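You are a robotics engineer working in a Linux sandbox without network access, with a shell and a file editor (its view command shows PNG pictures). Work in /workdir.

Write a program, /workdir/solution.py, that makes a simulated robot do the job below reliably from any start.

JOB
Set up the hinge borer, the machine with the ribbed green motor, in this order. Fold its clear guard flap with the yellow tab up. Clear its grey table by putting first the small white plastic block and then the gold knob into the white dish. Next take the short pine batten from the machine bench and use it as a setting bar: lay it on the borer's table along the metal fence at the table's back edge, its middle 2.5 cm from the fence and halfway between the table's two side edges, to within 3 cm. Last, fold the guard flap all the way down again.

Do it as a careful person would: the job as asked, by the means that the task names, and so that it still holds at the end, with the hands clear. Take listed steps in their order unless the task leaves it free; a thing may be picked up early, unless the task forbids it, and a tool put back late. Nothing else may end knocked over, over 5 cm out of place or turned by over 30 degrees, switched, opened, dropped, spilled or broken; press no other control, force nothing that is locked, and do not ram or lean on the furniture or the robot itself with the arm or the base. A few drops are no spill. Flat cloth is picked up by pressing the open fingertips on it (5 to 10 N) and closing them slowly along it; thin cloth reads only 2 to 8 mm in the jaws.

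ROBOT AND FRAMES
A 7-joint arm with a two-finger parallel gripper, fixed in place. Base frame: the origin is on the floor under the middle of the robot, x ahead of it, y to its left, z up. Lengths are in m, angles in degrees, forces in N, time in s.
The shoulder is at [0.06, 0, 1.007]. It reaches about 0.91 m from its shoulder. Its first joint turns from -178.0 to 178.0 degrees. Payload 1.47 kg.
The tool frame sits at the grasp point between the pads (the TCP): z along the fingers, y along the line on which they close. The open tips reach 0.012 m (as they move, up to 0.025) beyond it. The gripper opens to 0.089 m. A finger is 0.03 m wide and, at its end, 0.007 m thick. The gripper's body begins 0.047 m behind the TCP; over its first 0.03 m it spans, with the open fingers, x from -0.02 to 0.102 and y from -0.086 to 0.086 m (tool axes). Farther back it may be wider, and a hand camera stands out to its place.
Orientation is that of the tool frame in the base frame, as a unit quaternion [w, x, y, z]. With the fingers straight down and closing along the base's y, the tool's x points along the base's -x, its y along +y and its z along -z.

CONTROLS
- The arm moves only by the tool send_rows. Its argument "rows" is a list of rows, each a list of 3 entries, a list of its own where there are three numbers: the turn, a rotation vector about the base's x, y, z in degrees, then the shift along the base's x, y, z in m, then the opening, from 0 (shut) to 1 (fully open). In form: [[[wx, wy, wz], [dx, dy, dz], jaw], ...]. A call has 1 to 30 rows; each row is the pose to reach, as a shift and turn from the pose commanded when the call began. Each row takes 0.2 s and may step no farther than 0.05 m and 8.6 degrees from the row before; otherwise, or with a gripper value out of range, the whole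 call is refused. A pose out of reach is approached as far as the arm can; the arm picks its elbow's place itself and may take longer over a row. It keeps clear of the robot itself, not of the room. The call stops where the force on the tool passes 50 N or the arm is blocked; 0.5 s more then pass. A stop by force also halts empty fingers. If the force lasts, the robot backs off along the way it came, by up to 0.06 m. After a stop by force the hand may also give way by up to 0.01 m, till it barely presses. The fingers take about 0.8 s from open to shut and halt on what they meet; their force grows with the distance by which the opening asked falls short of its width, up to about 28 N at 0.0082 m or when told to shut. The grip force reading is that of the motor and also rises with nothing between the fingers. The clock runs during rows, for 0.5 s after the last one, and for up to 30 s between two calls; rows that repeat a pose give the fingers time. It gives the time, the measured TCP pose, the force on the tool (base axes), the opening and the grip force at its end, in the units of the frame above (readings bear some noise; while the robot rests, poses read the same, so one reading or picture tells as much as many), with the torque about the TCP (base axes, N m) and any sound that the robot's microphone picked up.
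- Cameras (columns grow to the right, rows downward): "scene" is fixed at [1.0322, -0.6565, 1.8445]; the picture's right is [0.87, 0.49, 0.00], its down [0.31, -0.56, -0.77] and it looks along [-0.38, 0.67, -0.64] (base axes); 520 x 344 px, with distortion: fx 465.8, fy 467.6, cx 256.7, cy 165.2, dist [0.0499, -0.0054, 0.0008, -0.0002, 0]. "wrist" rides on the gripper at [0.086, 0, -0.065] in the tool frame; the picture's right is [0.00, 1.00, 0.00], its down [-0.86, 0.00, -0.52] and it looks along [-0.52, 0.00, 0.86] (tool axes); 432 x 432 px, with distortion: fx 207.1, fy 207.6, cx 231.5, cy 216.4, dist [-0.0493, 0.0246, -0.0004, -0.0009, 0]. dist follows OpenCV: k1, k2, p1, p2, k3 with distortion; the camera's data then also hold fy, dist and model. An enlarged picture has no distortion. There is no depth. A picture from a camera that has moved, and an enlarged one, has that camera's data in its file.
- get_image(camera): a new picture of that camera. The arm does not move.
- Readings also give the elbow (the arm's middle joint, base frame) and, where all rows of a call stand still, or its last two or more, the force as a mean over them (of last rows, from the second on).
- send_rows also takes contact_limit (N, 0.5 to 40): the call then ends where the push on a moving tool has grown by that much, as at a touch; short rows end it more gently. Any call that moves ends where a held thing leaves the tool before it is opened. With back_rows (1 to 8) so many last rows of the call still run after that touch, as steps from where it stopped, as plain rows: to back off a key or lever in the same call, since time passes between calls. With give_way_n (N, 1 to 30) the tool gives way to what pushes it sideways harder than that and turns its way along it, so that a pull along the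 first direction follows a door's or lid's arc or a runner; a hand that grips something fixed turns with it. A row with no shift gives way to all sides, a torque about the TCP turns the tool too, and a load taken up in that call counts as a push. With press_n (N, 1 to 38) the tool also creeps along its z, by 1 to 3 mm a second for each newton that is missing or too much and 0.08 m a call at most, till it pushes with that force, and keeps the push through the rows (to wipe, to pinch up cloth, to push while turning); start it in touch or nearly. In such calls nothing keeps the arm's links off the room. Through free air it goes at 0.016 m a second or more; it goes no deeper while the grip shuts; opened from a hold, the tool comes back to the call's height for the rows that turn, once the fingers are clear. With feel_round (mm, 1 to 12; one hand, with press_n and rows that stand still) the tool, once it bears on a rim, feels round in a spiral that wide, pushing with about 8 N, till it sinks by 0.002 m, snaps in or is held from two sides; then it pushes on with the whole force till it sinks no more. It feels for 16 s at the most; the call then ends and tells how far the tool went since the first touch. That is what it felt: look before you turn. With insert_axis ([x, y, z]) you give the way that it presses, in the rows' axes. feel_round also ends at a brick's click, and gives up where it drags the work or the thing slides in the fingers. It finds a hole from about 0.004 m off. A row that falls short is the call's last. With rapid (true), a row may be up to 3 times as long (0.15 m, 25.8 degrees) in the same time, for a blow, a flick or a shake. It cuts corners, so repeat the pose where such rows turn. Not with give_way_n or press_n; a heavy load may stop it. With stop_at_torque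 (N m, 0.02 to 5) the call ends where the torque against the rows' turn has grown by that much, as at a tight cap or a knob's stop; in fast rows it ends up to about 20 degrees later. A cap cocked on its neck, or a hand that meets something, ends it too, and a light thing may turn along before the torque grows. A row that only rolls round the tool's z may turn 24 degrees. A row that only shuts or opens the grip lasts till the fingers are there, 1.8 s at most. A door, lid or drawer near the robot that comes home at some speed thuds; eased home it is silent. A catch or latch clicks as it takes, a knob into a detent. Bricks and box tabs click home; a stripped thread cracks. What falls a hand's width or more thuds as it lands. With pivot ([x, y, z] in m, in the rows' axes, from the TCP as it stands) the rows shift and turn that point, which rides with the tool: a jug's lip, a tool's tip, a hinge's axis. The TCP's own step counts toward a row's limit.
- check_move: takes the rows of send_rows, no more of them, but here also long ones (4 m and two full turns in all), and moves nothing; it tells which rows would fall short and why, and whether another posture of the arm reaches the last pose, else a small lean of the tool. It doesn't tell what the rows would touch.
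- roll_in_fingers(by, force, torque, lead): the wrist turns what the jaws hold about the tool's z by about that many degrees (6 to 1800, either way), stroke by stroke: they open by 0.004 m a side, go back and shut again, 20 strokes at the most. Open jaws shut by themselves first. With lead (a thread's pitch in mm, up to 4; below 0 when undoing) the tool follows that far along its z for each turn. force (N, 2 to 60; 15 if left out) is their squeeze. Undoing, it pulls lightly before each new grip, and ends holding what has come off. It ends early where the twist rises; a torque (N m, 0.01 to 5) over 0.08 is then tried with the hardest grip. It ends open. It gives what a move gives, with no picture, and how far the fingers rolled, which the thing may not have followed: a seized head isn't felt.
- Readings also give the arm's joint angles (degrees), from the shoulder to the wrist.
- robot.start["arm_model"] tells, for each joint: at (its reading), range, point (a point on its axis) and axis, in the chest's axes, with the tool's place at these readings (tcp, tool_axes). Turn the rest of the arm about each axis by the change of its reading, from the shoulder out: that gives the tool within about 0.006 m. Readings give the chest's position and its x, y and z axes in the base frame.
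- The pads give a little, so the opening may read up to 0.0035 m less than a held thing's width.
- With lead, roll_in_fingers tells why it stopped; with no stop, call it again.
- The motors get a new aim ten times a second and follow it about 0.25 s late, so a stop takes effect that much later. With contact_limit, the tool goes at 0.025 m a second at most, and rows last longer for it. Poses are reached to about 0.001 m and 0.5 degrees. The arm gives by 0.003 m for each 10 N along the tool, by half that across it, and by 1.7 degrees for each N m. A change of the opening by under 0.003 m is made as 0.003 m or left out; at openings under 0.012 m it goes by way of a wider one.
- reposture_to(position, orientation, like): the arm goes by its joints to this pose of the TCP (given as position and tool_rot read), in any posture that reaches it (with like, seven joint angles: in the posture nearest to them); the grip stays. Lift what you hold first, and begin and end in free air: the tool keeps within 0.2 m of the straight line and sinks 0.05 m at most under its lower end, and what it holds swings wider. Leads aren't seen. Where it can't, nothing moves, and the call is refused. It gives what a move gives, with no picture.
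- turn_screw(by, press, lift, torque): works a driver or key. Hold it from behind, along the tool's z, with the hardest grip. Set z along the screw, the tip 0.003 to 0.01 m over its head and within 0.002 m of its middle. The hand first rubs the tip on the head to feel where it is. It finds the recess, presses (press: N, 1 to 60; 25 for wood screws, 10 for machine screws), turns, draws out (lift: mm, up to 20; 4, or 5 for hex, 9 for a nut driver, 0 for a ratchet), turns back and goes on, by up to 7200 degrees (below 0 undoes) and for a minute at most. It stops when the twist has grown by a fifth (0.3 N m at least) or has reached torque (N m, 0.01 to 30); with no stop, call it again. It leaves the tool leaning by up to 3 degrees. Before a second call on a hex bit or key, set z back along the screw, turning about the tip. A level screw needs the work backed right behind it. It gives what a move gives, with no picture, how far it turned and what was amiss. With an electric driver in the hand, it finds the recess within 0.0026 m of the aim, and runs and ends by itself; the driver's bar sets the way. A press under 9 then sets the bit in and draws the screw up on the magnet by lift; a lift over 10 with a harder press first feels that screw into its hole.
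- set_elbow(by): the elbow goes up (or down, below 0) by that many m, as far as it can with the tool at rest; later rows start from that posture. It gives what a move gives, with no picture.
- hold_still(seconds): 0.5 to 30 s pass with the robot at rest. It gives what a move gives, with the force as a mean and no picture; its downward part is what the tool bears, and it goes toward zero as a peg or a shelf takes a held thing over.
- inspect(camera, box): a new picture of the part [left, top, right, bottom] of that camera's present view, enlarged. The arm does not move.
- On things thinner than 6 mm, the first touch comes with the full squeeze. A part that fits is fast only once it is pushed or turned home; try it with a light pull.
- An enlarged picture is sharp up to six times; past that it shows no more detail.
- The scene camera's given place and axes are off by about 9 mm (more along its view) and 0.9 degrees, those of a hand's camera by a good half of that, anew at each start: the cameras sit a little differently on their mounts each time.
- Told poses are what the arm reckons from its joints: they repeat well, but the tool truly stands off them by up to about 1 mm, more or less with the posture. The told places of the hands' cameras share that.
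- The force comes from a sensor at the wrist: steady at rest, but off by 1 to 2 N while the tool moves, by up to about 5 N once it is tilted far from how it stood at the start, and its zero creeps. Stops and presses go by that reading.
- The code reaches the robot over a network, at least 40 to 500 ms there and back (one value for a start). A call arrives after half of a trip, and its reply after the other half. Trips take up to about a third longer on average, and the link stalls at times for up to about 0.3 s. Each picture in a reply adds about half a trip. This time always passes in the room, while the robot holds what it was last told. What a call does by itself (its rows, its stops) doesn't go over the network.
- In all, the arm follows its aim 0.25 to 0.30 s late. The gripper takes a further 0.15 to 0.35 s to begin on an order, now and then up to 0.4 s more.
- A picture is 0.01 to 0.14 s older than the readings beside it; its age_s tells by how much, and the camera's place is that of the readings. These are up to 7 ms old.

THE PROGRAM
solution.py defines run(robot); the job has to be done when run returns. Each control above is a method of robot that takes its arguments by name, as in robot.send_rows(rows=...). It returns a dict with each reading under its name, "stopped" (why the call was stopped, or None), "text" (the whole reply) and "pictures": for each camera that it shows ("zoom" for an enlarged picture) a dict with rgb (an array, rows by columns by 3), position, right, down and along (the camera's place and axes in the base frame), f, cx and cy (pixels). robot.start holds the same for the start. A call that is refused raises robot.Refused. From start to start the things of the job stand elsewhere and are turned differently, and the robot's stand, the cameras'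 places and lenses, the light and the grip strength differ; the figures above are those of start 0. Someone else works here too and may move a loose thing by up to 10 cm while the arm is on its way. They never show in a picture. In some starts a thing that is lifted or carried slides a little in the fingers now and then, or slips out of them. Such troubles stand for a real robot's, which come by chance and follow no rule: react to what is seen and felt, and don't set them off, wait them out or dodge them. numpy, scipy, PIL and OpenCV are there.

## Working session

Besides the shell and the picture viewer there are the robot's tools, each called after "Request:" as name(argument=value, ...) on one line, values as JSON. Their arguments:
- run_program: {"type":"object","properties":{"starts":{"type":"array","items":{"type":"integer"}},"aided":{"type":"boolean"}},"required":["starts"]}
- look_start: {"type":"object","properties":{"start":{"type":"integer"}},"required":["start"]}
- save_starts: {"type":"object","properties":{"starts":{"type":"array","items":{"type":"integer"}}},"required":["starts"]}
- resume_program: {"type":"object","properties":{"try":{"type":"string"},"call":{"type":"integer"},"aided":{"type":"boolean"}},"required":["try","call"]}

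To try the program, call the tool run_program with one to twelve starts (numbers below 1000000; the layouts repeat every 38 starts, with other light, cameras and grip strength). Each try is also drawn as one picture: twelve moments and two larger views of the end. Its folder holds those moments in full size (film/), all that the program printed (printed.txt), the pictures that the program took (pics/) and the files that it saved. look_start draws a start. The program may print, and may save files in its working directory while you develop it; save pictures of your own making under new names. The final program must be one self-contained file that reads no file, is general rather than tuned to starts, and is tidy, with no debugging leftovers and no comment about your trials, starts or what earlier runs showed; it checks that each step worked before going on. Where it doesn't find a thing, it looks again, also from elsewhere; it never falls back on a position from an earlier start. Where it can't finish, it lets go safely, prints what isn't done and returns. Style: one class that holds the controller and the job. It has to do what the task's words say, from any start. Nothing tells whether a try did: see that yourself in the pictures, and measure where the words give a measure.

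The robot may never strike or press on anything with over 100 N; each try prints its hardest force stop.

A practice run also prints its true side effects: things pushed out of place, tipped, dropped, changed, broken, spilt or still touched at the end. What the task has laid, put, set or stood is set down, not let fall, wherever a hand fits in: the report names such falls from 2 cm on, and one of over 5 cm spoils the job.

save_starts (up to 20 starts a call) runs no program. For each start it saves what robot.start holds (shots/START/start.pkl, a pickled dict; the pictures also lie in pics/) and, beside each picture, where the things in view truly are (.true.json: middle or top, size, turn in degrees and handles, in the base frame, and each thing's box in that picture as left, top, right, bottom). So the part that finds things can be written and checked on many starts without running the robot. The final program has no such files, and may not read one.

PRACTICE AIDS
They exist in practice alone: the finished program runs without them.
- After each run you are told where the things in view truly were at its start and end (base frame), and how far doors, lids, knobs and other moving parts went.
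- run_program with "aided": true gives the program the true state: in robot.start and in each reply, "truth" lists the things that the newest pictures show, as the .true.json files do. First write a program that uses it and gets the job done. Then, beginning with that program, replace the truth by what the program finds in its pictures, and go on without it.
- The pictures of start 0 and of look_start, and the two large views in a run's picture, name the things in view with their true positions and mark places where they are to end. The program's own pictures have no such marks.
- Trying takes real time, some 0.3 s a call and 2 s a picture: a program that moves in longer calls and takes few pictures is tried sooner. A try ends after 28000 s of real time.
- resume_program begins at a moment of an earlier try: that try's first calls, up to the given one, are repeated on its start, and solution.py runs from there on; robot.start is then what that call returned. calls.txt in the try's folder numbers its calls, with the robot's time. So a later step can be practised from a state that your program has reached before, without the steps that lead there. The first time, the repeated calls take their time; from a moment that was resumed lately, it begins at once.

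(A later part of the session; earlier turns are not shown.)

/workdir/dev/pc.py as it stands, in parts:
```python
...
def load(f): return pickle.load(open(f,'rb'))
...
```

Request:
run_program(starts=[106,107,108,109,110,111,112,113,98,99,105], aided=true)

```text
start 106: the program ran to its end; ended at 272 s after 126 calls; force stops 0; side effects: none; picture: runs/020_start106/film.png
truly, at the start (base frame, m): hinge borer guard middle [0.627, -0.05, 1.071], turned to -0.0 degrees (shut 0.0, open 100.0); corner block middle [0.524, -0.248, 0.95], turned 72.0 degrees; trinket dish middle [0.456, -0.555, 0.892], turned 132.0 degrees; door knob middle [0.686, -0.027, 0.952], turned -127.0 degrees; pine batten middle [0.489, -0.441, 0.894], turned -180.0 degrees; hinge borer table top [0.618, -0.05, 0.94], turned -90.0 degrees
truly, at the end (base frame, m): hinge borer guard middle [0.627, -0.05, 1.071], turned to -0.0 degrees (shut 0.0, open 100.0); corner block middle [0.465, -0.547, 0.898], turned 47.0 degrees; trinket dish middle [0.458, -0.553, 0.892], turned 132.0 degrees; door knob middle [0.45, -0.569, 0.9], turned 140.0 degrees; pine batten middle [0.692, -0.051, 0.954], turned -90.0 degrees; hinge borer table top [0.618, -0.05, 0.94], turned -90.0 degrees; hinge borer spindle middle [0.695, -0.05, 1.058], turned to 0.0 degrees (shut 0.0, open 360.0); stay unit middle [0.472, 0.3, 0.927], turned 90.0 degrees; hinge borer head middle [0.776, -0.05, 1.193], slid to -0.0 (shut 0.0, open 0.075); spare bits drawer middle [0.546, -0.007, 0.75], slid to 0.0 (shut 0.0, open 0.338)
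truly, parts that move: hinge borer guard turns from 0 (shut) to 100 (open) degrees: -0 at the start, -0 to 100 on the way, -0 at the end; pillar drill guard turns from 0 (shut) to 95 (open) degrees: 90 at the start, 90 to 90 on the way, 90 at the end; hinge borer switch turns from 0 (shut) to 50 (open) degrees: -0 at the start, -0 to -0 on the way, -0 at the end; pillar drill spindle turns from 0 (shut) to 360 (open) degrees: 0 at the start, 0 to 0 on the way, 0 at the end; pillar drill quill slides from 0 (shut) to 70 (open) mm: -0 at the start, -0 to -0 on the way, -0 at the end; pillar drill switch turns from 0 (shut) to 50 (open) degrees: -0 at the start, -0 to -0 on the way, -0 at the end; edge tape drawer slides from 0 (shut) to 338 (open) mm: 0 at the start, 0 to 0 on the way, 0 at the end; hinge borer spindle turns from 0 (shut) to 360 (open) degrees: 0 at the start, 0 to 0 on the way, 0 at the end
q0.86 t272 n126 22:guard98 31:take-block-h-107/p0/r-0-True 39:sweep_out 65:take-knob-h0/p44/r0-True 81:take-batten-h180/p0/r0-True 91:push_batten 122:guard0

start 107: the program ran to its end; ended at 336 s after 168 calls; force stops 0; side effects: none; picture: runs/020_start107/film.png
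truly, at the start (base frame, m): hinge borer guard middle [0.627, 0.0, 1.071], turned to -0.0 degrees (shut 0.0, open 100.0); corner block middle [0.587, -0.068, 0.95], turned 144.0 degrees; trinket dish middle [0.458, -0.512, 0.892], turned 112.0 degrees; door knob middle [0.666, 0.069, 0.952], turned -171.0 degrees; pine batten middle [0.702, -0.32, 0.894], turned -180.0 degrees; hinge borer table top [0.617, 0.0, 0.94], turned -90.0 degrees; hinge borer spindle middle [0.695, 0.0, 1.058], turned to 0.0 degrees (shut 0.0, open 360.0)
truly, at the end (base frame, m): hinge borer guard middle [0.627, 0.0, 1.071], turned to 0.0 degrees (shut 0.0, open 100.0); corner block middle [0.468, -0.497, 0.898], turned 63.0 degrees; trinket dish middle [0.458, -0.512, 0.892], turned 112.0 degrees; door knob middle [0.456, -0.525, 0.9], turned 130.0 degrees; pine batten middle [0.689, 0.004, 0.954], turned -89.0 degrees; hinge borer table top [0.617, 0.0, 0.94], turned -90.0 degrees; hinge borer spindle middle [0.695, 0.0, 1.058], turned to 0.0 degrees (shut 0.0, open 360.0); hinge borer head middle [0.776, 0.0, 1.193], slid to -0.0 (shut 0.0, open 0.075); hinge borer switch middle [0.747, -0.205, 1.004], turned to -0.0 degrees (shut 0.0, open 50.0)
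truly, parts that move: hinge borer guard turns from 0 (shut) to 100 (open) degrees: -0 at the start, -0 to 100 on the way, 0 at the end; hinge borer spindle turns from 0 (shut) to 360 (open) degrees: 0 at the start, 0 to 0 on the way, 0 at the end; hinge borer switch turns from 0 (shut) to 50 (open) degrees: -0 at the start, -0 to -0 on the way, -0 at the end; pillar drill guard turns from 0 (shut) to 95 (open) degrees: 90 at the start, 90 to 90 on the way, 90 at the end; pillar drill spindle turns from 0 (shut) to 360 (open) degrees: 0 at the start, 0 to 0 on the way, 0 at the end; pillar drill quill slides from 0 (shut) to 70 (open) mm: -0 at the start, -0 to -0 on the way, -0 at the end; pillar drill switch turns from 0 (shut) to 50 (open) degrees: -0 at the start, -0 to -0 on the way, -0 at the end; hinge borer head slides from 0 (shut) to 75 (open) mm: -0 at the start, -0 to -0 on the way, -0 at the end
q0.88 t336 n168 24:guard98 32:take-block-h53/p35/r180-False 39:take-block-h53/p44/r180-True 42:ERR-dish16 57:ERR-block7 69:take-knob-h-45/p44/r180-True 71:LOST 89:take-knob-h-30/p12/r180-True 98:drag 115:take-batten-h5/p15/r0-True 125:push_batten 160:guard0

start 108: the program ran to its end; ended at 280 s after 139 calls; force stops 0; side effects: none; picture: runs/020_start108/film.png
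truly, at the start (base frame, m): hinge borer guard middle [0.577, -0.05, 1.071], turned to -0.0 degrees (shut 0.0, open 100.0); corner block middle [0.592, -0.242, 0.95], turned 84.0 degrees; trinket dish middle [0.398, -0.673, 0.892], turned -73.0 degrees; door knob middle [0.497, 0.075, 0.952], turned 120.0 degrees; pine batten middle [0.537, -0.409, 0.894], turned -180.0 degrees; hinge borer table top [0.568, -0.05, 0.94], turned -90.0 degrees
truly, at the end (base frame, m): hinge borer guard middle [0.577, -0.05, 1.071], turned to -0.0 degrees (shut 0.0, open 100.0); corner block middle [0.408, -0.67, 0.898], turned 28.0 degrees; trinket dish middle [0.393, -0.674, 0.892], turned -75.0 degrees; door knob middle [0.384, -0.688, 0.9], turned -46.0 degrees; pine batten middle [0.64, -0.049, 0.954], turned 90.0 degrees; hinge borer table top [0.568, -0.05, 0.94], turned -90.0 degrees; stay unit middle [0.41, 0.3, 0.927], turned 90.0 degrees; hinge borer head middle [0.726, -0.05, 1.193], slid to -0.0 (shut 0.0, open 0.075); spare bits drawer middle [0.496, -0.007, 0.75], slid to 0.0 (shut 0.0, open 0.338)
truly, parts that move: hinge borer guard turns from 0 (shut) to 100 (open) degrees: -0 at the start, -0 to 100 on the way, -0 at the end; pillar drill guard turns from 0 (shut) to 95 (open) degrees: 90 at the start, 90 to 90 on the way, 90 at the end; hinge borer switch turns from 0 (shut) to 50 (open) degrees: -0 at the start, -0 to -0 on the way, -0 at the end; pillar drill spindle turns from 0 (shut) to 360 (open) degrees: 0 at the start, 0 to 0 on the way, 0 at the end; pillar drill quill slides from 0 (shut) to 70 (open) mm: -0 at the start, -0 to -0 on the way, -0 at the end; pillar drill switch turns from 0 (shut) to 50 (open) degrees: -0 at the start, -0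 to -0 on the way, -0 at the end; edge tape drawer slides from 0 (shut) to 338 (open) mm: 0 at the start, 0 to 0 on the way, 0 at the end; hinge borer head slides from 0 (shut) to 75 (open) mm: -0 at the start, -0 to -0 on the way, -0 at the end
q0.88 t280 n139 25:guard100 33:take-block-h83/p12/r180-False 45:take-block-h171/p0/r0-True 64:take-knob-h-165/p0/r-0-True 81:take-batten-h-0/p0/r0-True 92:push_batten 134:guard1

start 109: the program ran to its end; ended at 284 s after 137 calls; force stops 0; side effects: none; picture: runs/020_start109/film.png
truly, at the start (base frame, m): hinge borer guard middle [0.443, 0.372, 1.071], turned to -0.0 degrees (shut 0.0, open 100.0); corner block middle [0.43, 0.215, 0.95], turned -90.0 degrees; trinket dish middle [0.731, -0.161, 0.892], turned 161.0 degrees; door knob middle [0.368, 0.405, 0.952], turned 50.0 degrees; pine batten middle [0.798, 0.102, 0.894], turned -135.0 degrees; hinge borer table top [0.437, 0.366, 0.94], turned -45.0 degrees; hinge borer spindle middle [0.491, 0.421, 1.058], turned to 0.0 degrees (shut 0.0, open 360.0); hinge borer head middle [0.549, 0.478, 1.193], slid to -0.0 (shut 0.0, open 0.075); stay unit middle [0.085, 0.509, 0.927], turned 135.0 degrees
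truly, at the end (base frame, m): hinge borer guard middle [0.442, 0.372, 1.071], turned to 1.6 degrees (shut 0.0, open 100.0); corner block middle [0.718, -0.181, 0.898], turned -129.0 degrees; trinket dish middle [0.728, -0.167, 0.892], turned 159.0 degrees; door knob middle [0.739, -0.155, 0.9], turned 90.0 degrees; pine batten middle [0.487, 0.417, 0.954], turned -45.0 degrees; hinge borer table top [0.437, 0.366, 0.94], turned -45.0 degrees; hinge borer spindle middle [0.491, 0.421, 1.058], turned to 0.0 degrees (shut 0.0, open 360.0); stay unit middle [0.085, 0.509, 0.927], turned 135.0 degrees; hinge borer head middle [0.549, 0.478, 1.193], slid to -0.0 (shut 0.0, open 0.075); spare bits drawer middle [0.356, 0.346, 0.75], slid to 0.0 (shut 0.0, open 0.338)
truly, parts that move: hinge borer guard turns from 0 (shut) to 100 (open) degrees: -0 at the start, -0 to 100 on the way, 1.6 at the end; hinge borer spindle turns from 0 (shut) to 360 (open) degrees: 0 at the start, 0 to 0 on the way, 0 at the end; hinge borer head slides from 0 (shut) to 75 (open) mm: -0 at the start, -0 to -0 on the way, -0 at the end; hinge borer feed lever turns from 0 (shut) to 50 (open) degrees: -0 at the start, -0 to -0 on the way, -0 at the end; pillar drill guard turns from 0 (shut) to 95 (open) degrees: 90 at the start, 90 to 90 on the way, 90 at the end; pillar drill switch turns from 0 (shut) to 50 (open) degrees: -0 at the start, -0 to -0 on the way, -0 at the end; pillar drill quill slides from 0 (shut) to 70 (open) mm: -0 at the start, -0 to -0 on the way, -0 at the end; hinge borer switch turns from 0 (shut) to 50 (open) degrees: -0 at the start, -0 to -0 on the way, -0 at the end
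q0.88 t284 n137 30:guard99 37:none-block 38:take-block-h-135/p0/r-0-False 45:take-block-h-131/p0/r0-True 67:take-knob-h-90/p24/r180-True 91:take-batten-h-8/p53/r-13-True 97:push_batten 133:guard1

start 110: the program ran to its end; ended at 335 s after 143 calls; force stops 0; side effects: none; picture: runs/020_start110/film.png
truly, at the start (base frame, m): hinge borer guard middle [0.089, 0.655, 1.071], turned to -0.0 degrees (shut 0.0, open 100.0); corner block middle [0.112, 0.492, 0.95], turned 154.0 degrees; trinket dish middle [0.326, 0.156, 0.892], turned 158.0 degrees; door knob middle [0.034, 0.617, 0.952], turned 43.0 degrees; pine batten middle [0.451, 0.488, 0.894], turned -135.0 degrees; hinge borer table top [0.083, 0.649, 0.94], turned -45.0 degrees; pillar drill guard middle [0.504, 0.179, 1.254], turned to 90.0 degrees (shut 0.0, open 95.0); pillar drill quill middle [0.563, 0.238, 1.266], slid to -0.0 (shut 0.0, open 0.07); pillar drill spindle middle [0.566, 0.24, 1.217], turned to 0.0 degrees (shut 0.0, open 360.0); hinge borer switch middle [0.319, 0.595, 1.004], turned to -0.0 degrees (shut 0.0, open 50.0)
truly, at the end (base frame, m): hinge borer guard middle [0.089, 0.655, 1.071], turned to 0.0 degrees (shut 0.0, open 100.0); corner block middle [0.323, 0.166, 0.898], turned 100.0 degrees; trinket dish middle [0.325, 0.156, 0.892], turned 158.0 degrees; door knob middle [0.331, 0.141, 0.9], turned -75.0 degrees; pine batten middle [0.135, 0.699, 0.954], turned 135.0 degrees; hinge borer table top [0.083, 0.649, 0.94], turned -45.0 degrees; hinge borer head middle [0.195, 0.761, 1.193], slid to -0.0 (shut 0.0, open 0.075); hinge borer switch middle [0.319, 0.595, 1.004], turned to -0.0 degrees (shut 0.0, open 50.0)
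truly, parts that move: hinge borer guard turns from 0 (shut) to 100 (open) degrees: -0 at the start, -0 to 100 on the way, 0 at the end; pillar drill guard turns from 0 (shut) to 95 (open) degrees: 90 at the start, 90 to 90 on the way, 90 at the end; pillar drill quill slides from 0 (shut) to 70 (open) mm: -0 at the start, -0 to -0 on the way, -0 at the end; pillar drill spindle turns from 0 (shut) to 360 (open) degrees: 0 at the start, 0 to 0 on the way, 0 at the end; hinge borer switch turns from 0 (shut) to 50 (open) degrees: -0 at the start, -0 to -0 on the way, -0 at the end; edge tape drawer slides from 0 (shut) to 338 (open) mm: 0 at the start, 0 to 0 on the way, 0 at the end; hinge borer head slides from 0 (shut) to 75 (open) mm: -0 at the start, -0 to -0 on the way, -0 at the end; spare bits drawer slides from 0 (shut) to 338 (open) mm: 0 at the start, 0 to 0 on the way, 0 at the end
q0.90 t334 n143 31:guard100 40:take-block-h-71/p0/r-0-True 60:take-knob-h-15/p35/r180-True 78:take-batten-h0/p0/r0-True 91:push_batten 137:guard0

start 111: the program ran to its end; ended at 279 s after 131 calls; force stops 0; side effects: none; picture: runs/020_start111/film.png
truly, at the start (base frame, m): hinge borer guard middle [0.627, 0.1, 1.071], turned to -0.0 degrees (shut 0.0, open 100.0); corner block middle [0.557, -0.088, 0.95], turned -78.0 degrees; trinket dish middle [0.464, -0.411, 0.892], turned 169.0 degrees; door knob middle [0.62, 0.242, 0.952], turned 67.0 degrees; pine batten middle [0.59, -0.204, 0.894], turned 180.0 degrees; hinge borer table top [0.618, 0.1, 0.94], turned -90.0 degrees; hinge borer spindle middle [0.695, 0.1, 1.058], turned to 0.0 degrees (shut 0.0, open 360.0); hinge borer head middle [0.776, 0.1, 1.193], slid to -0.0 (shut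 0.0, open 0.075); hinge borer switch middle [0.746, -0.105, 1.004], turned to -0.0 degrees (shut 0.0, open 50.0); hinge borer feed lever middle [0.739, -0.063, 1.509], turned to -0.0 degrees (shut 0.0, open 50.0)
truly, at the end (base frame, m): hinge borer guard middle [0.626, 0.1, 1.071], turned to 0.1 degrees (shut 0.0, open 100.0); corner block middle [0.457, -0.418, 0.898], turned -114.0 degrees; trinket dish middle [0.462, -0.408, 0.892], turned 169.0 degrees; door knob middle [0.465, -0.39, 0.9], turned -15.0 degrees; pine batten middle [0.69, 0.102, 0.954], turned 90.0 degrees; hinge borer table top [0.618, 0.1, 0.94], turned -90.0 degrees; hinge borer spindle middle [0.695, 0.1, 1.058], turned to 0.0 degrees (shut 0.0, open 360.0); stay unit middle [0.469, 0.45, 0.927], turned 90.0 degrees; hinge borer head middle [0.776, 0.1, 1.193], slid to -0.0 (shut 0.0, open 0.075); spare bits drawer middle [0.546, 0.142, 0.75], slid to 0.0 (shut 0.0, open 0.338)
truly, parts that move: hinge borer guard turns from 0 (shut) to 100 (open) degrees: -0 at the start, -0 to 100 on the way, 0.1 at the end; hinge borer spindle turns from 0 (shut) to 360 (open) degrees: 0 at the start, 0 to 0 on the way, 0 at the end; hinge borer head slides from 0 (shut) to 75 (open) mm: -0 at the start, -0 to -0 on the way, -0 at the end; hinge borer switch turns from 0 (shut) to 50 (open) degrees: -0 at the start, -0 to -0 on the way, -0 at the end; hinge borer feed lever turns from 0 (shut) to 50 (open) degrees: -0 at the start, -0 to -0 on the way, -0 at the end; pillar drill guard turns from 0 (shut) to 95 (open) degrees: 90 at the start, 90 to 90 on the way, 90 at the end; pillar drill quill slides from 0 (shut) to 70 (open) mm: -0 at the start, -0 to -0 on the way, -0 at the end; pillar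 drill switch turns from 0 (shut) to 50 (open) degrees: -0 at the start, -0 to -0 on the way, -0 at the end
q0.83 t279 n131 24:guard98 33:take-block-h-78/p0/r0-True 52:take-knob-h-15/p0/r-0-True 64:drag 82:take-batten-h0/p0/r-0-True 91:push_batten 128:guard1

start 112: the program ran to its end; ended at 279 s after 132 calls; force stops 0; side effects: none; picture: runs/020_start112/film.png
truly, at the start (base frame, m): hinge borer guard middle [0.576, 0.25, 1.071], turned to -0.0 degrees (shut 0.0, open 100.0); corner block middle [0.467, 0.136, 0.95], turned 104.0 degrees; trinket dish middle [0.414, -0.336, 0.892], turned -95.0 degrees; door knob middle [0.572, 0.436, 0.952], turned -58.0 degrees; pine batten middle [0.627, -0.178, 0.894], turned -180.0 degrees; hinge borer table top [0.567, 0.25, 0.94], turned -90.0 degrees; hinge borer spindle middle [0.645, 0.25, 1.058], turned to 0.0 degrees (shut 0.0, open 360.0); hinge borer head middle [0.726, 0.25, 1.193], slid to -0.0 (shut 0.0, open 0.075)
truly, at the end (base frame, m): hinge borer guard middle [0.576, 0.25, 1.071], turned to 0.1 degrees (shut 0.0, open 100.0); trinket dish middle [0.409, -0.334, 0.892], turned -101.0 degrees; door knob middle [0.423, -0.321, 0.9], turned -142.0 degrees; pine batten middle [0.64, 0.251, 0.954], turned -90.0 degrees; hinge borer table top [0.567, 0.25, 0.94], turned -90.0 degrees; hinge borer spindle middle [0.645, 0.25, 1.058], turned to 0.0 degrees (shut 0.0, open 360.0); hinge borer head middle [0.726, 0.25, 1.193], slid to -0.0 (shut 0.0, open 0.075); hinge borer switch middle [0.696, 0.045, 1.004], turned to -0.0 degrees (shut 0.0, open 50.0); spare bits drawer middle [0.496, 0.293, 0.75], slid to 0.0 (shut 0.0, open 0.338)
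truly, parts that move: hinge borer guard turns from 0 (shut) to 100 (open) degrees: -0 at the start, -0 to 100 on the way, 0.1 at the end; hinge borer spindle turns from 0 (shut) to 360 (open) degrees: 0 at the start, 0 to 0 on the way, 0 at the end; hinge borer head slides from 0 (shut) to 75 (open) mm: -0 at the start, -0 to -0 on the way, -0 at the end; hinge borer feed lever turns from 0 (shut) to 50 (open) degrees: -0 at the start, -0 to -0 on the way, -0 at the end; pillar drill switch turns from 0 (shut) to 50 (open) degrees: -0 at the start, -0 to -0 on the way, -0 at the end; hinge borer switch turns from 0 (shut) to 50 (open) degrees: -0 at the start, -0 to -0 on the way, -0 at the end; edge tape drawer slides from 0 (shut) to 338 (open) mm: 0 at the start, 0 to 0 on the way, 0 at the end; pillar drill spindle turns from 0 (shut) to 360 (open) degrees: 0 at the start, 0 to 0 on the way, 0 at the end
q0.87 t279 n132 22:guard97 29:guard99 37:take-block-h-76/p0/r0-True 56:take-knob-h-15/p12/r0-True 82:take-batten-h-0/p52/r-0-True 88:push_batten 128:guard0

start 113: the program ran to its end; ended at 290 s after 125 calls; force stops 0; side effects: none; picture: runs/020_start113/film.png
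truly, at the start (base frame, m): hinge borer guard middle [0.577, 0.0, 1.071], turned to -0.0 degrees (shut 0.0, open 100.0); corner block middle [0.549, -0.183, 0.95], turned 100.0 degrees; trinket dish middle [0.409, -0.583, 0.892], turned 51.0 degrees; door knob middle [0.488, 0.14, 0.952], turned -18.0 degrees; pine batten middle [0.667, -0.408, 0.894], turned 180.0 degrees; hinge borer table top [0.568, 0.0, 0.94], turned -90.0 degrees; hinge borer spindle middle [0.645, 0.0, 1.058], turned to 0.0 degrees (shut 0.0, open 360.0); hinge borer head middle [0.726, 0.0, 1.193], slid to -0.0 (shut 0.0, open 0.075); hinge borer feed lever middle [0.689, -0.163, 1.509], turned to -0.0 degrees (shut 0.0, open 50.0); hinge borer switch middle [0.696, -0.205, 1.004], turned to -0.0 degrees (shut 0.0, open 50.0)
truly, at the end (base frame, m): hinge borer guard middle [0.576, 0.0, 1.071], turned to 0.6 degrees (shut 0.0, open 100.0); corner block middle [0.399, -0.577, 0.898], turned 146.0 degrees; trinket dish middle [0.408, -0.583, 0.892], turned 56.0 degrees; door knob middle [0.42, -0.595, 0.9], turned -129.0 degrees; pine batten middle [0.64, 0.005, 0.954], turned -90.0 degrees; hinge borer table top [0.568, 0.0, 0.94], turned -90.0 degrees; hinge borer spindle middle [0.645, 0.0, 1.058], turned to 0.0 degrees (shut 0.0, open 360.0); stay unit middle [0.45, 0.379, 0.927], turned 90.0 degrees; hinge borer head middle [0.726, 0.0, 1.193], slid to -0.0 (shut 0.0, open 0.075); spare bits drawer middle [0.496, 0.042, 0.75], slid to 0.0 (shut 0.0, open 0.338)
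truly, parts that move: hinge borer guard turns from 0 (shut) to 100 (open) degrees: -0 at the start, -0 to 100 on the way, 0.6 at the end; hinge borer spindle turns from 0 (shut) to 360 (open) degrees: 0 at the start, 0 to 0 on the way, 0 at the end; hinge borer head slides from 0 (shut) to 75 (open) mm: -0 at the start, -0 to -0 on the way, -0 at the end; hinge borer feed lever turns from 0 (shut) to 50 (open) degrees: -0 at the start, -0 to -0 on the way, -0 at the end; hinge borer switch turns from 0 (shut) to 50 (open) degrees: -0 at the start, -0 to -0 on the way, -0 at the end; pillar drill guard turns from 0 (shut) to 95 (open) degrees: 90 at the start, 90 to 90 on the way, 90 at the end; pillar drill quill slides from 0 (shut) to 70 (open) mm: -0 at the start, -0 to -0 on the way, -0 at the end; pillar drill spindle turns from 0 (shut) to 360 (open) degrees: 0 at the start, 0 to 0 on the way, 0 at the end
q0.80 t289 n125 29:guard98 39:take-block-h-79/p0/r-0-True 58:take-knob-h-105/p0/r-0-True 76:take-batten-h-18/p30/r159-True 86:push_batten 120:guard0

start 98: the program ran to its end; ended at 358 s after 175 calls; force stops 0; side effects: none; picture: runs/020_start98/film.png
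truly, at the start (base frame, m): hinge borer guard middle [0.627, 0.0, 1.071], turned to -0.0 degrees (shut 0.0, open 100.0); corner block middle [0.587, -0.047, 0.95], turned -118.0 degrees; trinket dish middle [0.439, -0.489, 0.892], turned 108.0 degrees; door knob middle [0.681, 0.033, 0.952], turned 32.0 degrees; pine batten middle [0.724, -0.365, 0.894], turned 180.0 degrees; hinge borer table top [0.618, 0.0, 0.94], turned -90.0 degrees
truly, at the end (base frame, m): hinge borer guard middle [0.626, 0.0, 1.071], turned to 0.2 degrees (shut 0.0, open 100.0); corner block middle [0.429, -0.492, 0.898], turned -158.0 degrees; trinket dish middle [0.441, -0.487, 0.892], turned 112.0 degrees; door knob middle [0.455, -0.489, 0.898], turned -75.0 degrees; pine batten middle [0.689, 0.0, 0.954], turned -90.0 degrees; hinge borer table top [0.618, 0.0, 0.94], turned -90.0 degrees; stay unit middle [0.462, 0.35, 0.927], turned 90.0 degrees; hinge borer head middle [0.776, 0.0, 1.193], slid to -0.0 (shut 0.0, open 0.075); spare bits drawer middle [0.546, 0.042, 0.75], slid to 0.0 (shut 0.0, open 0.338)
truly, parts that move: hinge borer guard turns from 0 (shut) to 100 (open) degrees: -0 at the start, -0 to 100 on the way, 0.2 at the end; hinge borer switch turns from 0 (shut) to 50 (open) degrees: -0 at the start, -0 to -0 on the way, -0 at the end; pillar drill guard turns from 0 (shut) to 95 (open) degrees: 90 at the start, 90 to 90 on the way, 90 at the end; pillar drill quill slides from 0 (shut) to 70 (open) mm: -0 at the start, -0 to -0 on the way, -0 at the end; pillar drill switch turns from 0 (shut) to 50 (open) degrees: -0 at the start, -0 to -0 on the way, -0 at the end; edge tape drawer slides from 0 (shut) to 338 (open) mm: 0 at the start, 0 to 0 on the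 way, 0 at the end; hinge borer head slides from 0 (shut) to 75 (open) mm: -0 at the start, -0 to -0 on the way, -0 at the end; pillar drill spindle turns from 0 (shut) to 360 (open) degrees: 0 at the start, 0 to 0 on the way, 0 at the end
q0.87 t358 n175 20:guard99 28:take-block-h62/p35/r180-True 36:sweep_out 62:take-knob-h-30/p24/r0-True 63:LOST 74:take-knob-h-30/p12/r-0-True 76:LOST 95:take-knob-h-105/p0/r-0-True 97:LOST 110:take-knob-h-120/p0/r0-True 128:take-batten-h0/p28/r180-True 138:push_batten 171:guard0

start 99: the program ran to its end; ended at 303 s after 144 calls; force stops 0; side effects: none; picture: runs/020_start99/film.png
truly, at the start (base frame, m): hinge borer guard middle [0.584, -0.372, 1.071], turned to -0.0 degrees (shut 0.0, open 100.0); corner block middle [0.546, -0.423, 0.95], turned 162.0 degrees; trinket dish middle [0.106, -0.608, 0.892], turned 176.0 degrees; door knob middle [0.653, -0.406, 0.952], turned -94.0 degrees; pine batten middle [0.351, -0.634, 0.894], turned 135.0 degrees; hinge borer table top [0.578, -0.366, 0.94], turned -135.0 degrees; hinge borer switch middle [0.524, -0.602, 1.004], turned to -0.0 degrees (shut 0.0, open 50.0); hinge borer head middle [0.69, -0.478, 1.193], slid to -0.0 (shut 0.0, open 0.075)
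truly, at the end (base frame, m): hinge borer guard middle [0.584, -0.372, 1.071], turned to -0.0 degrees (shut 0.0, open 100.0); pine batten middle [0.63, -0.418, 0.954], turned 45.0 degrees; hinge borer table top [0.578, -0.366, 0.94], turned -135.0 degrees; hinge borer head middle [0.69, -0.478, 1.193], slid to -0.0 (shut 0.0, open 0.075); spare bits drawer middle [0.558, -0.286, 0.75], slid to 0.0 (shut 0.0, open 0.338); hinge borer switch middle [0.524, -0.602, 1.004], turned to -0.0 degrees (shut 0.0, open 50.0)
truly, parts that move: hinge borer guard turns from 0 (shut) to 100 (open) degrees: -0 at the start, -0 to 100 on the way, -0 at the end; hinge borer switch turns from 0 (shut) to 50 (open) degrees: -0 at the start, -0 to -0 on the way, -0 at the end; hinge borer head slides from 0 (shut) to 75 (open) mm: -0 at the start, -0 to -0 on the way, -0 at the end; pillar drill guard turns from 0 (shut) to 95 (open) degrees: 90 at the start, 90 to 90 on the way, 90 at the end; pillar drill spindle turns from 0 (shut) to 360 (open) degrees: 0 at the start, 0 to 0 on the way, 0 at the end; edge tape drawer slides from 0 (shut) to 338 (open) mm: 0 at the start, 0 to 0 on the way, 0 at the end; hinge borer spindle turns from 0 (shut) to 360 (open) degrees: 0 at the start, 0 to 0 on the way, 0 at the end; hinge borer feed lever turns from 0 (shut) to 50 (open) degrees: -0 at the start, -0 to -0 on the way, -0 at the end
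q0.87 t303 n144 25:guard98 39:ERR-block8 41:take-block-h28/p44/r180-True 56:sweep_out 78:take-knob-h0/p66/r0-True 96:take-batten-h-0/p15/r0-True 105:push_batten 139:guard0

start 105: the program ran to its end; ended at 368 s after 179 calls; force stops 0; side effects: none; picture: runs/020_start105/film.png
truly, at the start (base frame, m): hinge borer guard middle [0.577, -0.05, 1.071], turned to -0.0 degrees (shut 0.0, open 100.0); corner block middle [0.582, -0.206, 0.95], turned -130.0 degrees; trinket dish middle [0.405, -0.639, 0.892], turned 166.0 degrees; door knob middle [0.626, 0.105, 0.952], turned -10.0 degrees; pine batten middle [0.666, -0.48, 0.894], turned -180.0 degrees; hinge borer table top [0.568, -0.05, 0.94], turned -90.0 degrees; hinge borer spindle middle [0.645, -0.05, 1.058], turned to 0.0 degrees (shut 0.0, open 360.0); hinge borer switch middle [0.697, -0.255, 1.004], turned to -0.0 degrees (shut 0.0, open 50.0); hinge borer head middle [0.726, -0.05, 1.193], slid to -0.0 (shut 0.0, open 0.075)
truly, at the end (base frame, m): 
truly, parts that move: hinge borer guard turns from 0 (shut) to 100 (open) degrees: -0 at the start, -0 to 100 on the way, 99.9 at the end; hinge borer spindle turns from 0 (shut) to 360 (open) degrees: 0 at the start, 0 to 0 on the way, 0 at the end; hinge borer switch turns from 0 (shut) to 50 (open) degrees: -0 at the start, -0 to -0 on the way, -0 at the end; hinge borer head slides from 0 (shut) to 75 (open) mm: -0 at the start, -0 to -0 on the way, -0 at the end; edge tape drawer slides from 0 (shut) to 338 (open) mm: 0 at the start, 0 to 0 on the way, 0 at the end; spare bits drawer slides from 0 (shut) to 338 (open) mm: 0 at the start, 0 to 0 on the way, 0 at the end
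q0.82 t368 n179 26:guard100 35:take-block-h-132/p0/r0-True 43:none-block 59:take-knob-h45/p0/r0-True 60:LOST 77:take-knob-h45/p0/r0-True 101:take-batten-h-0/p52/r-0-True 103:LOST 116:take-batten-h14/p0/r-0-True 126:push_batten 140:push_batten 175:guard0
```

```bash
cd /workdir; awk '/^## fold_guard/{n++} n==2' runs/020_start105/moves.txt | cut -c1-200
```

```text
## fold_guard []
164 send t340 [-0.2583 -0.5296  1.0603] z [ 0.48 -0.28 -0.83] F [ 0.1 -0.7 -0.2] op 0.0718 0.1 q [-72, 11, -1, 99, 30, 48, -58]    
165 repo t342 [-0.1418 -0.3741  1.1327] z [ 0.41 -0.29 -0.87] F [-0.2 -0.  -0.2] op 0.0718 0.1 q [-40, -6, -11, 107, 9, 50, -36] 0.3   
166 repo t343 [-0.1006 -0.2301  1.1836] z [ 0.47 -0.31 -0.83] F [ 0.  -0.5  0.1] op 0.0718 0.0 q [-10, -23, -20, 116, -12, 51, -14] 0.4   
167 repo t345 [-0.0883 -0.1158  1.1959] z [ 0.6  -0.23 -0.77] F [ 0.  -1.2 -0.2] op 0.0718 0.1 q [20, -39, -29, 125, -32, 53, 8] 1.9   
168 repo t346 [-0.0716  0.0007  1.1678] z [ 0.71 -0.   -0.71] F [ 0.4 -1.4 -0.1] op 0.0718 0.0 q [54, -56, -40, 133, -55, 55, 32] 0.5   
169 send t348 [-0.0477 -0.001   1.1437] z [ 0.7  -0.   -0.71] F [ 0.3 -1.2 -0.3] op 0.0718 0.1 q [55, -53, -45, 134, -57, 50, 33]  {'contact_limit': 6}  
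170 send t350 [-0.0477 -0.0004  1.1443] z [ 0.71  0.   -0.71] F [-0.3 -0.1 -0.3] op 0.0499 27.9 q [55, -53, -45, 134, -57, 49, 33]    
171 send t354 [-0.026   0.0001  1.0688] z [ 0.95  0.   -0.32] F [-0.1 -3.   7.3] op 0.0499 27.6 q [56, -57, -64, 147, -130, 25, 87]    
172 send t358 [-0.0163 -0.0001  1.0645] z [ 0.97  0.   -0.25] F [-17.1  -3.7  14.3] op 0.0499 27.5 q [61, -61, -68, 147, -141, 29, 92]    
173 send t360 [-0.0153 -0.      1.0645] z [ 0.97  0.   -0.26] F [ 0.3 -2.1  0. ] op 0.0718 0.1 q [61, -61, -68, 147, -140, 29, 91]    
174 send t361 [-0.0434 -0.0004  1.0643] z [ 0.96 -0.01 -0.29] F [ 0.4 -2.  -0.2] op 0.0718 0.0 q [53, -61, -64, 151, -134, 26, 88]    
## guard 0.0 0.0 99.9
## withdraw []
176 send t363 [-0.0773  0.0004  1.1136] z [ 0.96 -0.01 -0.29] F [ 0.4 -2.1 -0.2] op 0.0718 0.1 q [38, -59, -50, 153, -116, 18, 79]    
177 repo t365 [-0.1088  0.0522  1.1586] z [ 0.89 -0.22 -0.39] F [ 0.1 -2.1  0.2] op 0.0718 0.1 q [43, -61, -24, 153, -84, 48, 81] 3.3   
178 repo t366 [-0.2308  0.0963  1.1269] z [ 0.72 -0.38 -0.58] F [-0.1 -1.   0.1] op 0.0718 0.0 q [50, -65, 1, 154, -53, 82, 82] 3.7   
179 send t368 [-0.2306  0.0962  1.1268] z [ 0.71 -0.38 -0.59] F [-0.1 -0.9 -0.1] op 0.0889 0.0 q [50, -65, 1, 154, -52, 82, 82]    
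## VIEW True h-28/p54/r-0
```

View /workdir/runs/020_start105/film.png

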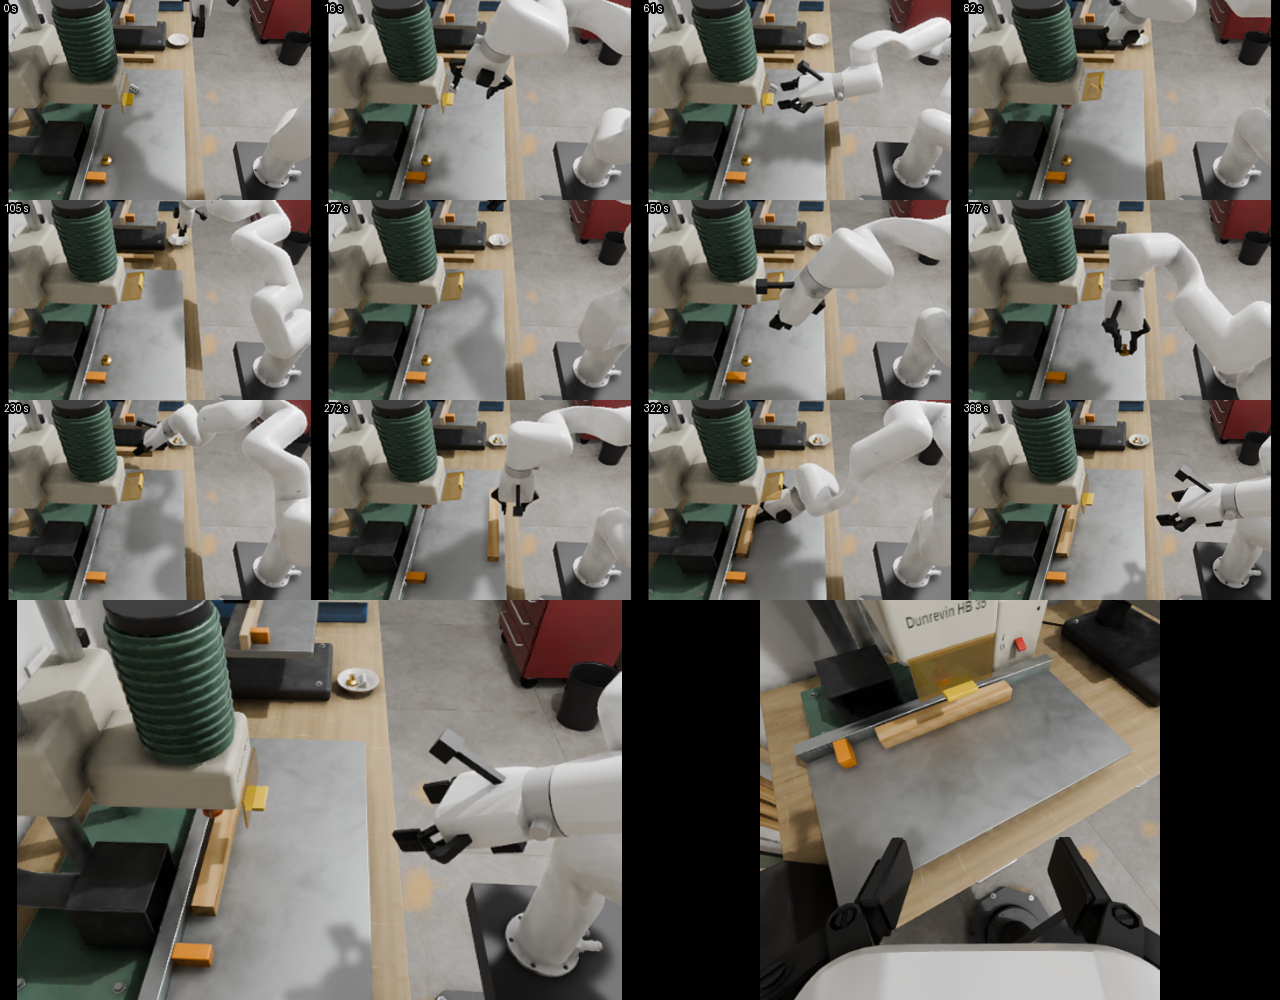

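```bash
cd /workdir; python3 - <<'E'
import pickle
L=pickle.load(open('/workdir/runs/020_start105/log.pkl','rb'))
for P in L[-14:]:
    T=P['truth'];print(P['n'],round(P['reading']['time']),None if T is None else len(T),[(t['name'][:14],t.get('now',t.get('centre'))) for t in T or [] if t['name'] in('hinge borer guard','pine batten')])
E
ls runs/020_start105/pics | tail -6; ls runs/020_start105/film; awk '/^## lay_batten/{n++} n==1' runs/020_start105/moves.txt | grep -v ' repo ' | sed -E 's/ q \[[^]]*\]//' | cut -c1-170 | head -56
```

```text
114 256 8 [('hinge borer gu', 99.9), ('pine batten', [0.5, -0.24, 0.954])]
122 272 8 [('hinge borer gu', 99.9), ('pine batten', [0.427, -0.048, 0.954])]
126 278 9 [('hinge borer gu', 99.9), ('pine batten', [0.427, -0.048, 0.954])]
133 288 10 [('hinge borer gu', 99.9), ('pine batten', [0.427, -0.048, 0.954])]
140 300 9 [('hinge borer gu', 99.9), ('pine batten', [0.427, -0.048, 0.954])]
144 307 11 [('hinge borer gu', 99.9), ('pine batten', [0.427, -0.048, 0.954])]
146 308 10 [('hinge borer gu', 99.9), ('pine batten', [0.427, -0.048, 0.954])]
151 325 0 []
155 330 0 []
156 330 0 []
161 337 0 []
162 337 0 []
163 337 0 []
175 361 0 []
192_wrist.json
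192_wrist.png
193_wrist.json
193_wrist.png
207_wrist.json
207_wrist.png
00_0s.png
01_16s.png
02_61s.png
03_82s.png
04_105s.png
05_127s.png
06_150s.png
07_177s.png
08_230s.png
09_272s.png
10_322s.png
11_368s.png
## lay_batten []
## TAKE batten h-0/p52/r-0 (0.034, 0.062)
95 send t218 [-0.2422 -0.5348  1.069 ] z [ 0.48 -0.28 -0.83] F [ 0.  -0.9 -0.3] op 0.0616 0.0    
96 send t220 [-0.0544 -0.4301  0.9645] z [ 0.79 -0.   -0.61] F [ 0.6 -2.  -0.4] op 0.0616 0.0    
## recognise batten 1 0.12 [ 100. -430.  894.] h0 up[0. 0. 1.] err[ 0.2 -0.   0. ] -0 tilt0 fit 0.50 shown 1.00
98 send t222 [-0.0154 -0.4296  0.9334] z [ 0.79 -0.   -0.61] F [ 0.1 -1.9 -0.1] op 0.0616 0.0    
## recognise batten 1 0.12 [  99. -430.  894.] h0 up[0. 0. 1.] err[-0.3  0.2  0. ] -0 tilt0 fit 0.53 shown 1.00
100 send t224 [ 0.012  -0.4307  0.9117] z [ 0.79 -0.   -0.61] F [ 0.3 -2.1 -0.5] op 0.0616 0.1  {'contact_limit': 5}  
101 send t226 [ 0.0122 -0.4304  0.9119] z [ 0.79 -0.   -0.62] F [-0.2 -1.4  0.1] op 0.0339 27.8    
## TOOK True
102 send t230 [ 0.0124 -0.3702  0.9905] z [ 0.79  0.   -0.62] F [ 0.2 -1.9 -1.7] op 0.0339 28.1    
103 send t234 [-0.1431 -0.1791  0.9903] z [ 0.39  0.68 -0.61] F [ 0.7 -1.6  0.1] op 0.0 22.1   stopped in row 22: the held thing left the tool; the command 
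## LOST
104 send t237 [-0.1572 -0.2033  1.0519] z [ 0.39  0.69 -0.61] F [ 0.8 -1.9  0. ] op 0.0 22.3    
## find ['batten']
## recognise batten 1 0.3 [ -66. -191.  954.] h13 up[0. 0. 1.] err[ 1.  -0.6  0. ] 0 tilt180 fit 0.34 shown 0.62
108 send t244 [-0.1698 -0.1647  1.1227] z [ 0.54 -0.14 -0.83] F [-0.2 -1.1 -0.4] op 0.0889 0.0    
## VIEW True h-15/p34/r-0
## recognise batten 1 0.3 [ -66. -192.  954.] h14 up[0. 0. 1.] err[ 1.  -1.5  0. ] 0 tilt180 fit 0.29 shown 1.00
## TAKE batten h14/p0/r-0 (0.034, 0.062)
110 send t252 [-0.1698 -0.1647  1.1227] z [ 0.54 -0.14 -0.83] F [-0.1 -1.1 -0.1] op 0.062 0.1    
111 send t255 [-0.0655 -0.1923  1.0443] z [ 0.  0. -1.] F [-0.2  0.3 -0.3] op 0.062 0.0    
## recognise batten 1 0.12 [ -68. -192.  954.] h13 up[0. 0. 1.] err[-1. -1.  0.] 0 tilt180 fit 0.31 shown 0.91
113 send t256 [-0.0665 -0.1922  1.0053] z [ 0.  0. -1.] F [-0.3 -0.2 -0.1] op 0.062 0.1    
## recognise batten 1 0.12 [ -68. -191.  954.] h13 up[0. 0. 1.] err[-1.3 -0.7  0. ] 0 tilt180 fit 0.28 shown 0.79
115 send t259 [-0.0677 -0.1911  0.9696] z [ 0.  0. -1.] F [-0.2 -0.2 -0.2] op 0.062 0.1  {'contact_limit': 5}  
116 send t260 [-0.068 -0.191  0.97 ] z [-0.  0. -1.] F [-0.1  0.3  0. ] op 0.0339 27.7    
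## TOOK True
117 send t262 [-0.0677 -0.1911  0.9876] z [ 0.   -0.01 -1.  ] F [ 0.  -0.2 -1.4] op 0.0339 27.7    
118 send t266 [-0.1403  0.0003  0.9752] z [-0.01 -0.   -1.  ] F [-0.3 -0.  -1.4] op 0.0339 27.8    
119 send t267 [-0.1392  0.      0.9698] z [-0. -0. -1.] F [-0.3 -0.   0. ] op 0.0339 28.1  {'contact_limit': 7} stopped in row 6: the force on the tool changed by as much
120 send t269 [-0.1402  0.      0.9699] z [-0. -0. -1.] F [ 0.  -0.1 -0.1] op 0.0464 0.1    
121 send t272 [-0.2003 -0.0001  1.0251] z [-0. -0. -1.] F [-0.1 -0.  -0.1] op 0.0464 0.0    
## find ['batten']
## recognise batten 1 0.13 [-139.   -0.  954.] h90 up[-0. -0.  1.] err[ 0.6 -1.4  0. ] -0 tilt180 fit 0.23 shown 0.45
125 send t278 [-0.2467  0.0076  1.1222] z [ 0.56 -0.04 -0.83] F [ 0.1 -1.2  0. ] op 0.0889 0.0    
## VIEW True h-4/p34/r0
## recognise batten 1 0.13 [-140.    2.  954.] h90 up[-0. -0.  1.] err[0.1 0.3 0. ] -0 tilt180 fit 0.35 shown 1.00
## push_batten []
127 send t280 [-0.2467  0.0076  1.1222] z [ 0.56 -0.04 -0.83] F [-0.1 -1.1 -0.1] op 0.0 21.4    
## find ['batten']
## recognise batten 1 0.13 [-141.    1.  954.] h90 up[-0. -0.  1.] err[-1.4 -0.2  0. ] -0 tilt180 fit 0.24 shown 0.52
139 send t300 [-0.2473  0.0088  1.1228] z [ 0.56 -0.03 -0.83] F [ 0.2 -1.  -0.1] op 0.0889 0.1    
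## VIEW True h-3/p34/r-0
## recognise batten 1 0.13 [-140.    1.  954.] h90 up[-0. -0.  1.] err[-0.1 -0.2  0. ] -0 tilt180 fit 0.33 shown 1.00
## push_batten []
141 send t302 [-0.2473  0.0088  1.1228] z [ 0.56 -0.03 -0.83] F [ 0.3 -1.  -0.2] op 0.0 23.3    
## recognise batten 1 0.12 [-140.    1.  954.] h90 up[-0. -0.  1.] err[-0.1 -0.2  0. ] -0 tilt180 fit 0.23 shown 0.52
145 send t308 [-0.2204  0.0007  0.9914] z [ 0.67 -0.   -0.74] F [ 0.1 -1.4 -0.4] op 0.0 22.9    
## recognise batten 1 0.12 [-140.    1.  954.] h90 up[-0. -0.  1.] err[-0.1 -0.2  0. ] -0 tilt180 fit 0.23 shown 0.53
147 send t311 [-0.1972  0.0012  0.9658] z [ 0.67  0.01 -0.74] F [ 0.1 -1.3 -0.1] op 0.0 22.5  {'contact_limit': 5}  
148 send t317 [-0.059   0.0012  0.9654] z [ 0.78 -0.   -0.63] F [-0.4 -1.5  0.1] op 0.0 23.2  {'contact_limit': 9}  
149 send t322 [0.0334 0.0008 0.9646] z [ 0.81  0.   -0.59] F [ 0.  -1.6 -0.2] op 0.0 23.0  {'contact_limit': 9}  
150 send t325 [-0.0178  0.0607  0.987 ] z [ 0.81 -0.   -0.59] F [ 0.7 -1.6 -0.6] op 0.0 22.6    
## find ['batten']
154 send t330 [-0.1024  0.0085  1.0459] z [ 0.9  -0.04 -0.44] F [ 0.2 -2.1 -0.1] op 0.0889 0.1    
```

Request:
run_program(starts=[105], aided=true)

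```text
start 105: the program ran to its end; ended at 373 s after 166 calls; force stops 0; side effects: none; picture: runs/021_start105/film.png
truly, at the start (base frame, m): hinge borer guard middle [0.577, -0.05, 1.071], turned to -0.0 degrees (shut 0.0, open 100.0); corner block middle [0.582, -0.206, 0.95], turned -130.0 degrees; trinket dish middle [0.405, -0.639, 0.892], turned 166.0 degrees; door knob middle [0.626, 0.105, 0.952], turned -10.0 degrees; pine batten middle [0.666, -0.48, 0.894], turned -180.0 degrees; hinge borer table top [0.568, -0.05, 0.94], turned -90.0 degrees; hinge borer spindle middle [0.645, -0.05, 1.058], turned to 0.0 degrees (shut 0.0, open 360.0); hinge borer switch middle [0.697, -0.255, 1.004], turned to -0.0 degrees (shut 0.0, open 50.0); hinge borer head middle [0.726, -0.05, 1.193], slid to -0.0 (shut 0.0, open 0.075)
truly, at the end (base frame, m): hinge borer guard middle [0.577, -0.05, 1.071], turned to 0.0 degrees (shut 0.0, open 100.0); corner block middle [0.386, -0.635, 0.898], turned -177.0 degrees; trinket dish middle [0.403, -0.633, 0.892], turned 165.0 degrees; door knob middle [0.416, -0.634, 0.9], turned -96.0 degrees; pine batten middle [0.641, -0.054, 0.954], turned 90.0 degrees; hinge borer table top [0.568, -0.05, 0.94], turned -90.0 degrees; hinge borer spindle middle [0.645, -0.05, 1.058], turned to 0.0 degrees (shut 0.0, open 360.0); stay unit middle [0.421, 0.3, 0.927], turned 90.0 degrees; hinge borer head middle [0.726, -0.05, 1.193], slid to -0.0 (shut 0.0, open 0.075); spare bits drawer middle [0.496, -0.007, 0.75], slid to 0.0 (shut 0.0, open 0.338)
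truly, parts that move: hinge borer guard turns from 0 (shut) to 100 (open) degrees: -0 at the start, -0 to 100 on the way, 0 at the end; hinge borer spindle turns from 0 (shut) to 360 (open) degrees: 0 at the start, 0 to 0 on the way, 0 at the end; hinge borer switch turns from 0 (shut) to 50 (open) degrees: -0 at the start, -0 to -0 on the way, -0 at the end; hinge borer head slides from 0 (shut) to 75 (open) mm: -0 at the start, -0 to -0 on the way, -0 at the end; edge tape drawer slides from 0 (shut) to 338 (open) mm: 0 at the start, 0 to 0 on the way, 0 at the end; spare bits drawer slides from 0 (shut) to 338 (open) mm: 0 at the start, 0 to 0 on the way, 0 at the end
q0.82 t373 n166 25:guard99 34:take-block-h-132/p0/r0-True 42:none-block 57:take-knob-h45/p0/r0-True 58:NOROUTE 86:take-batten-h-0/p52/r-0-True 88:LOST 94:drag 110:take-batten-h179/p15/r180-True 120:push_batten 161:guard0
```

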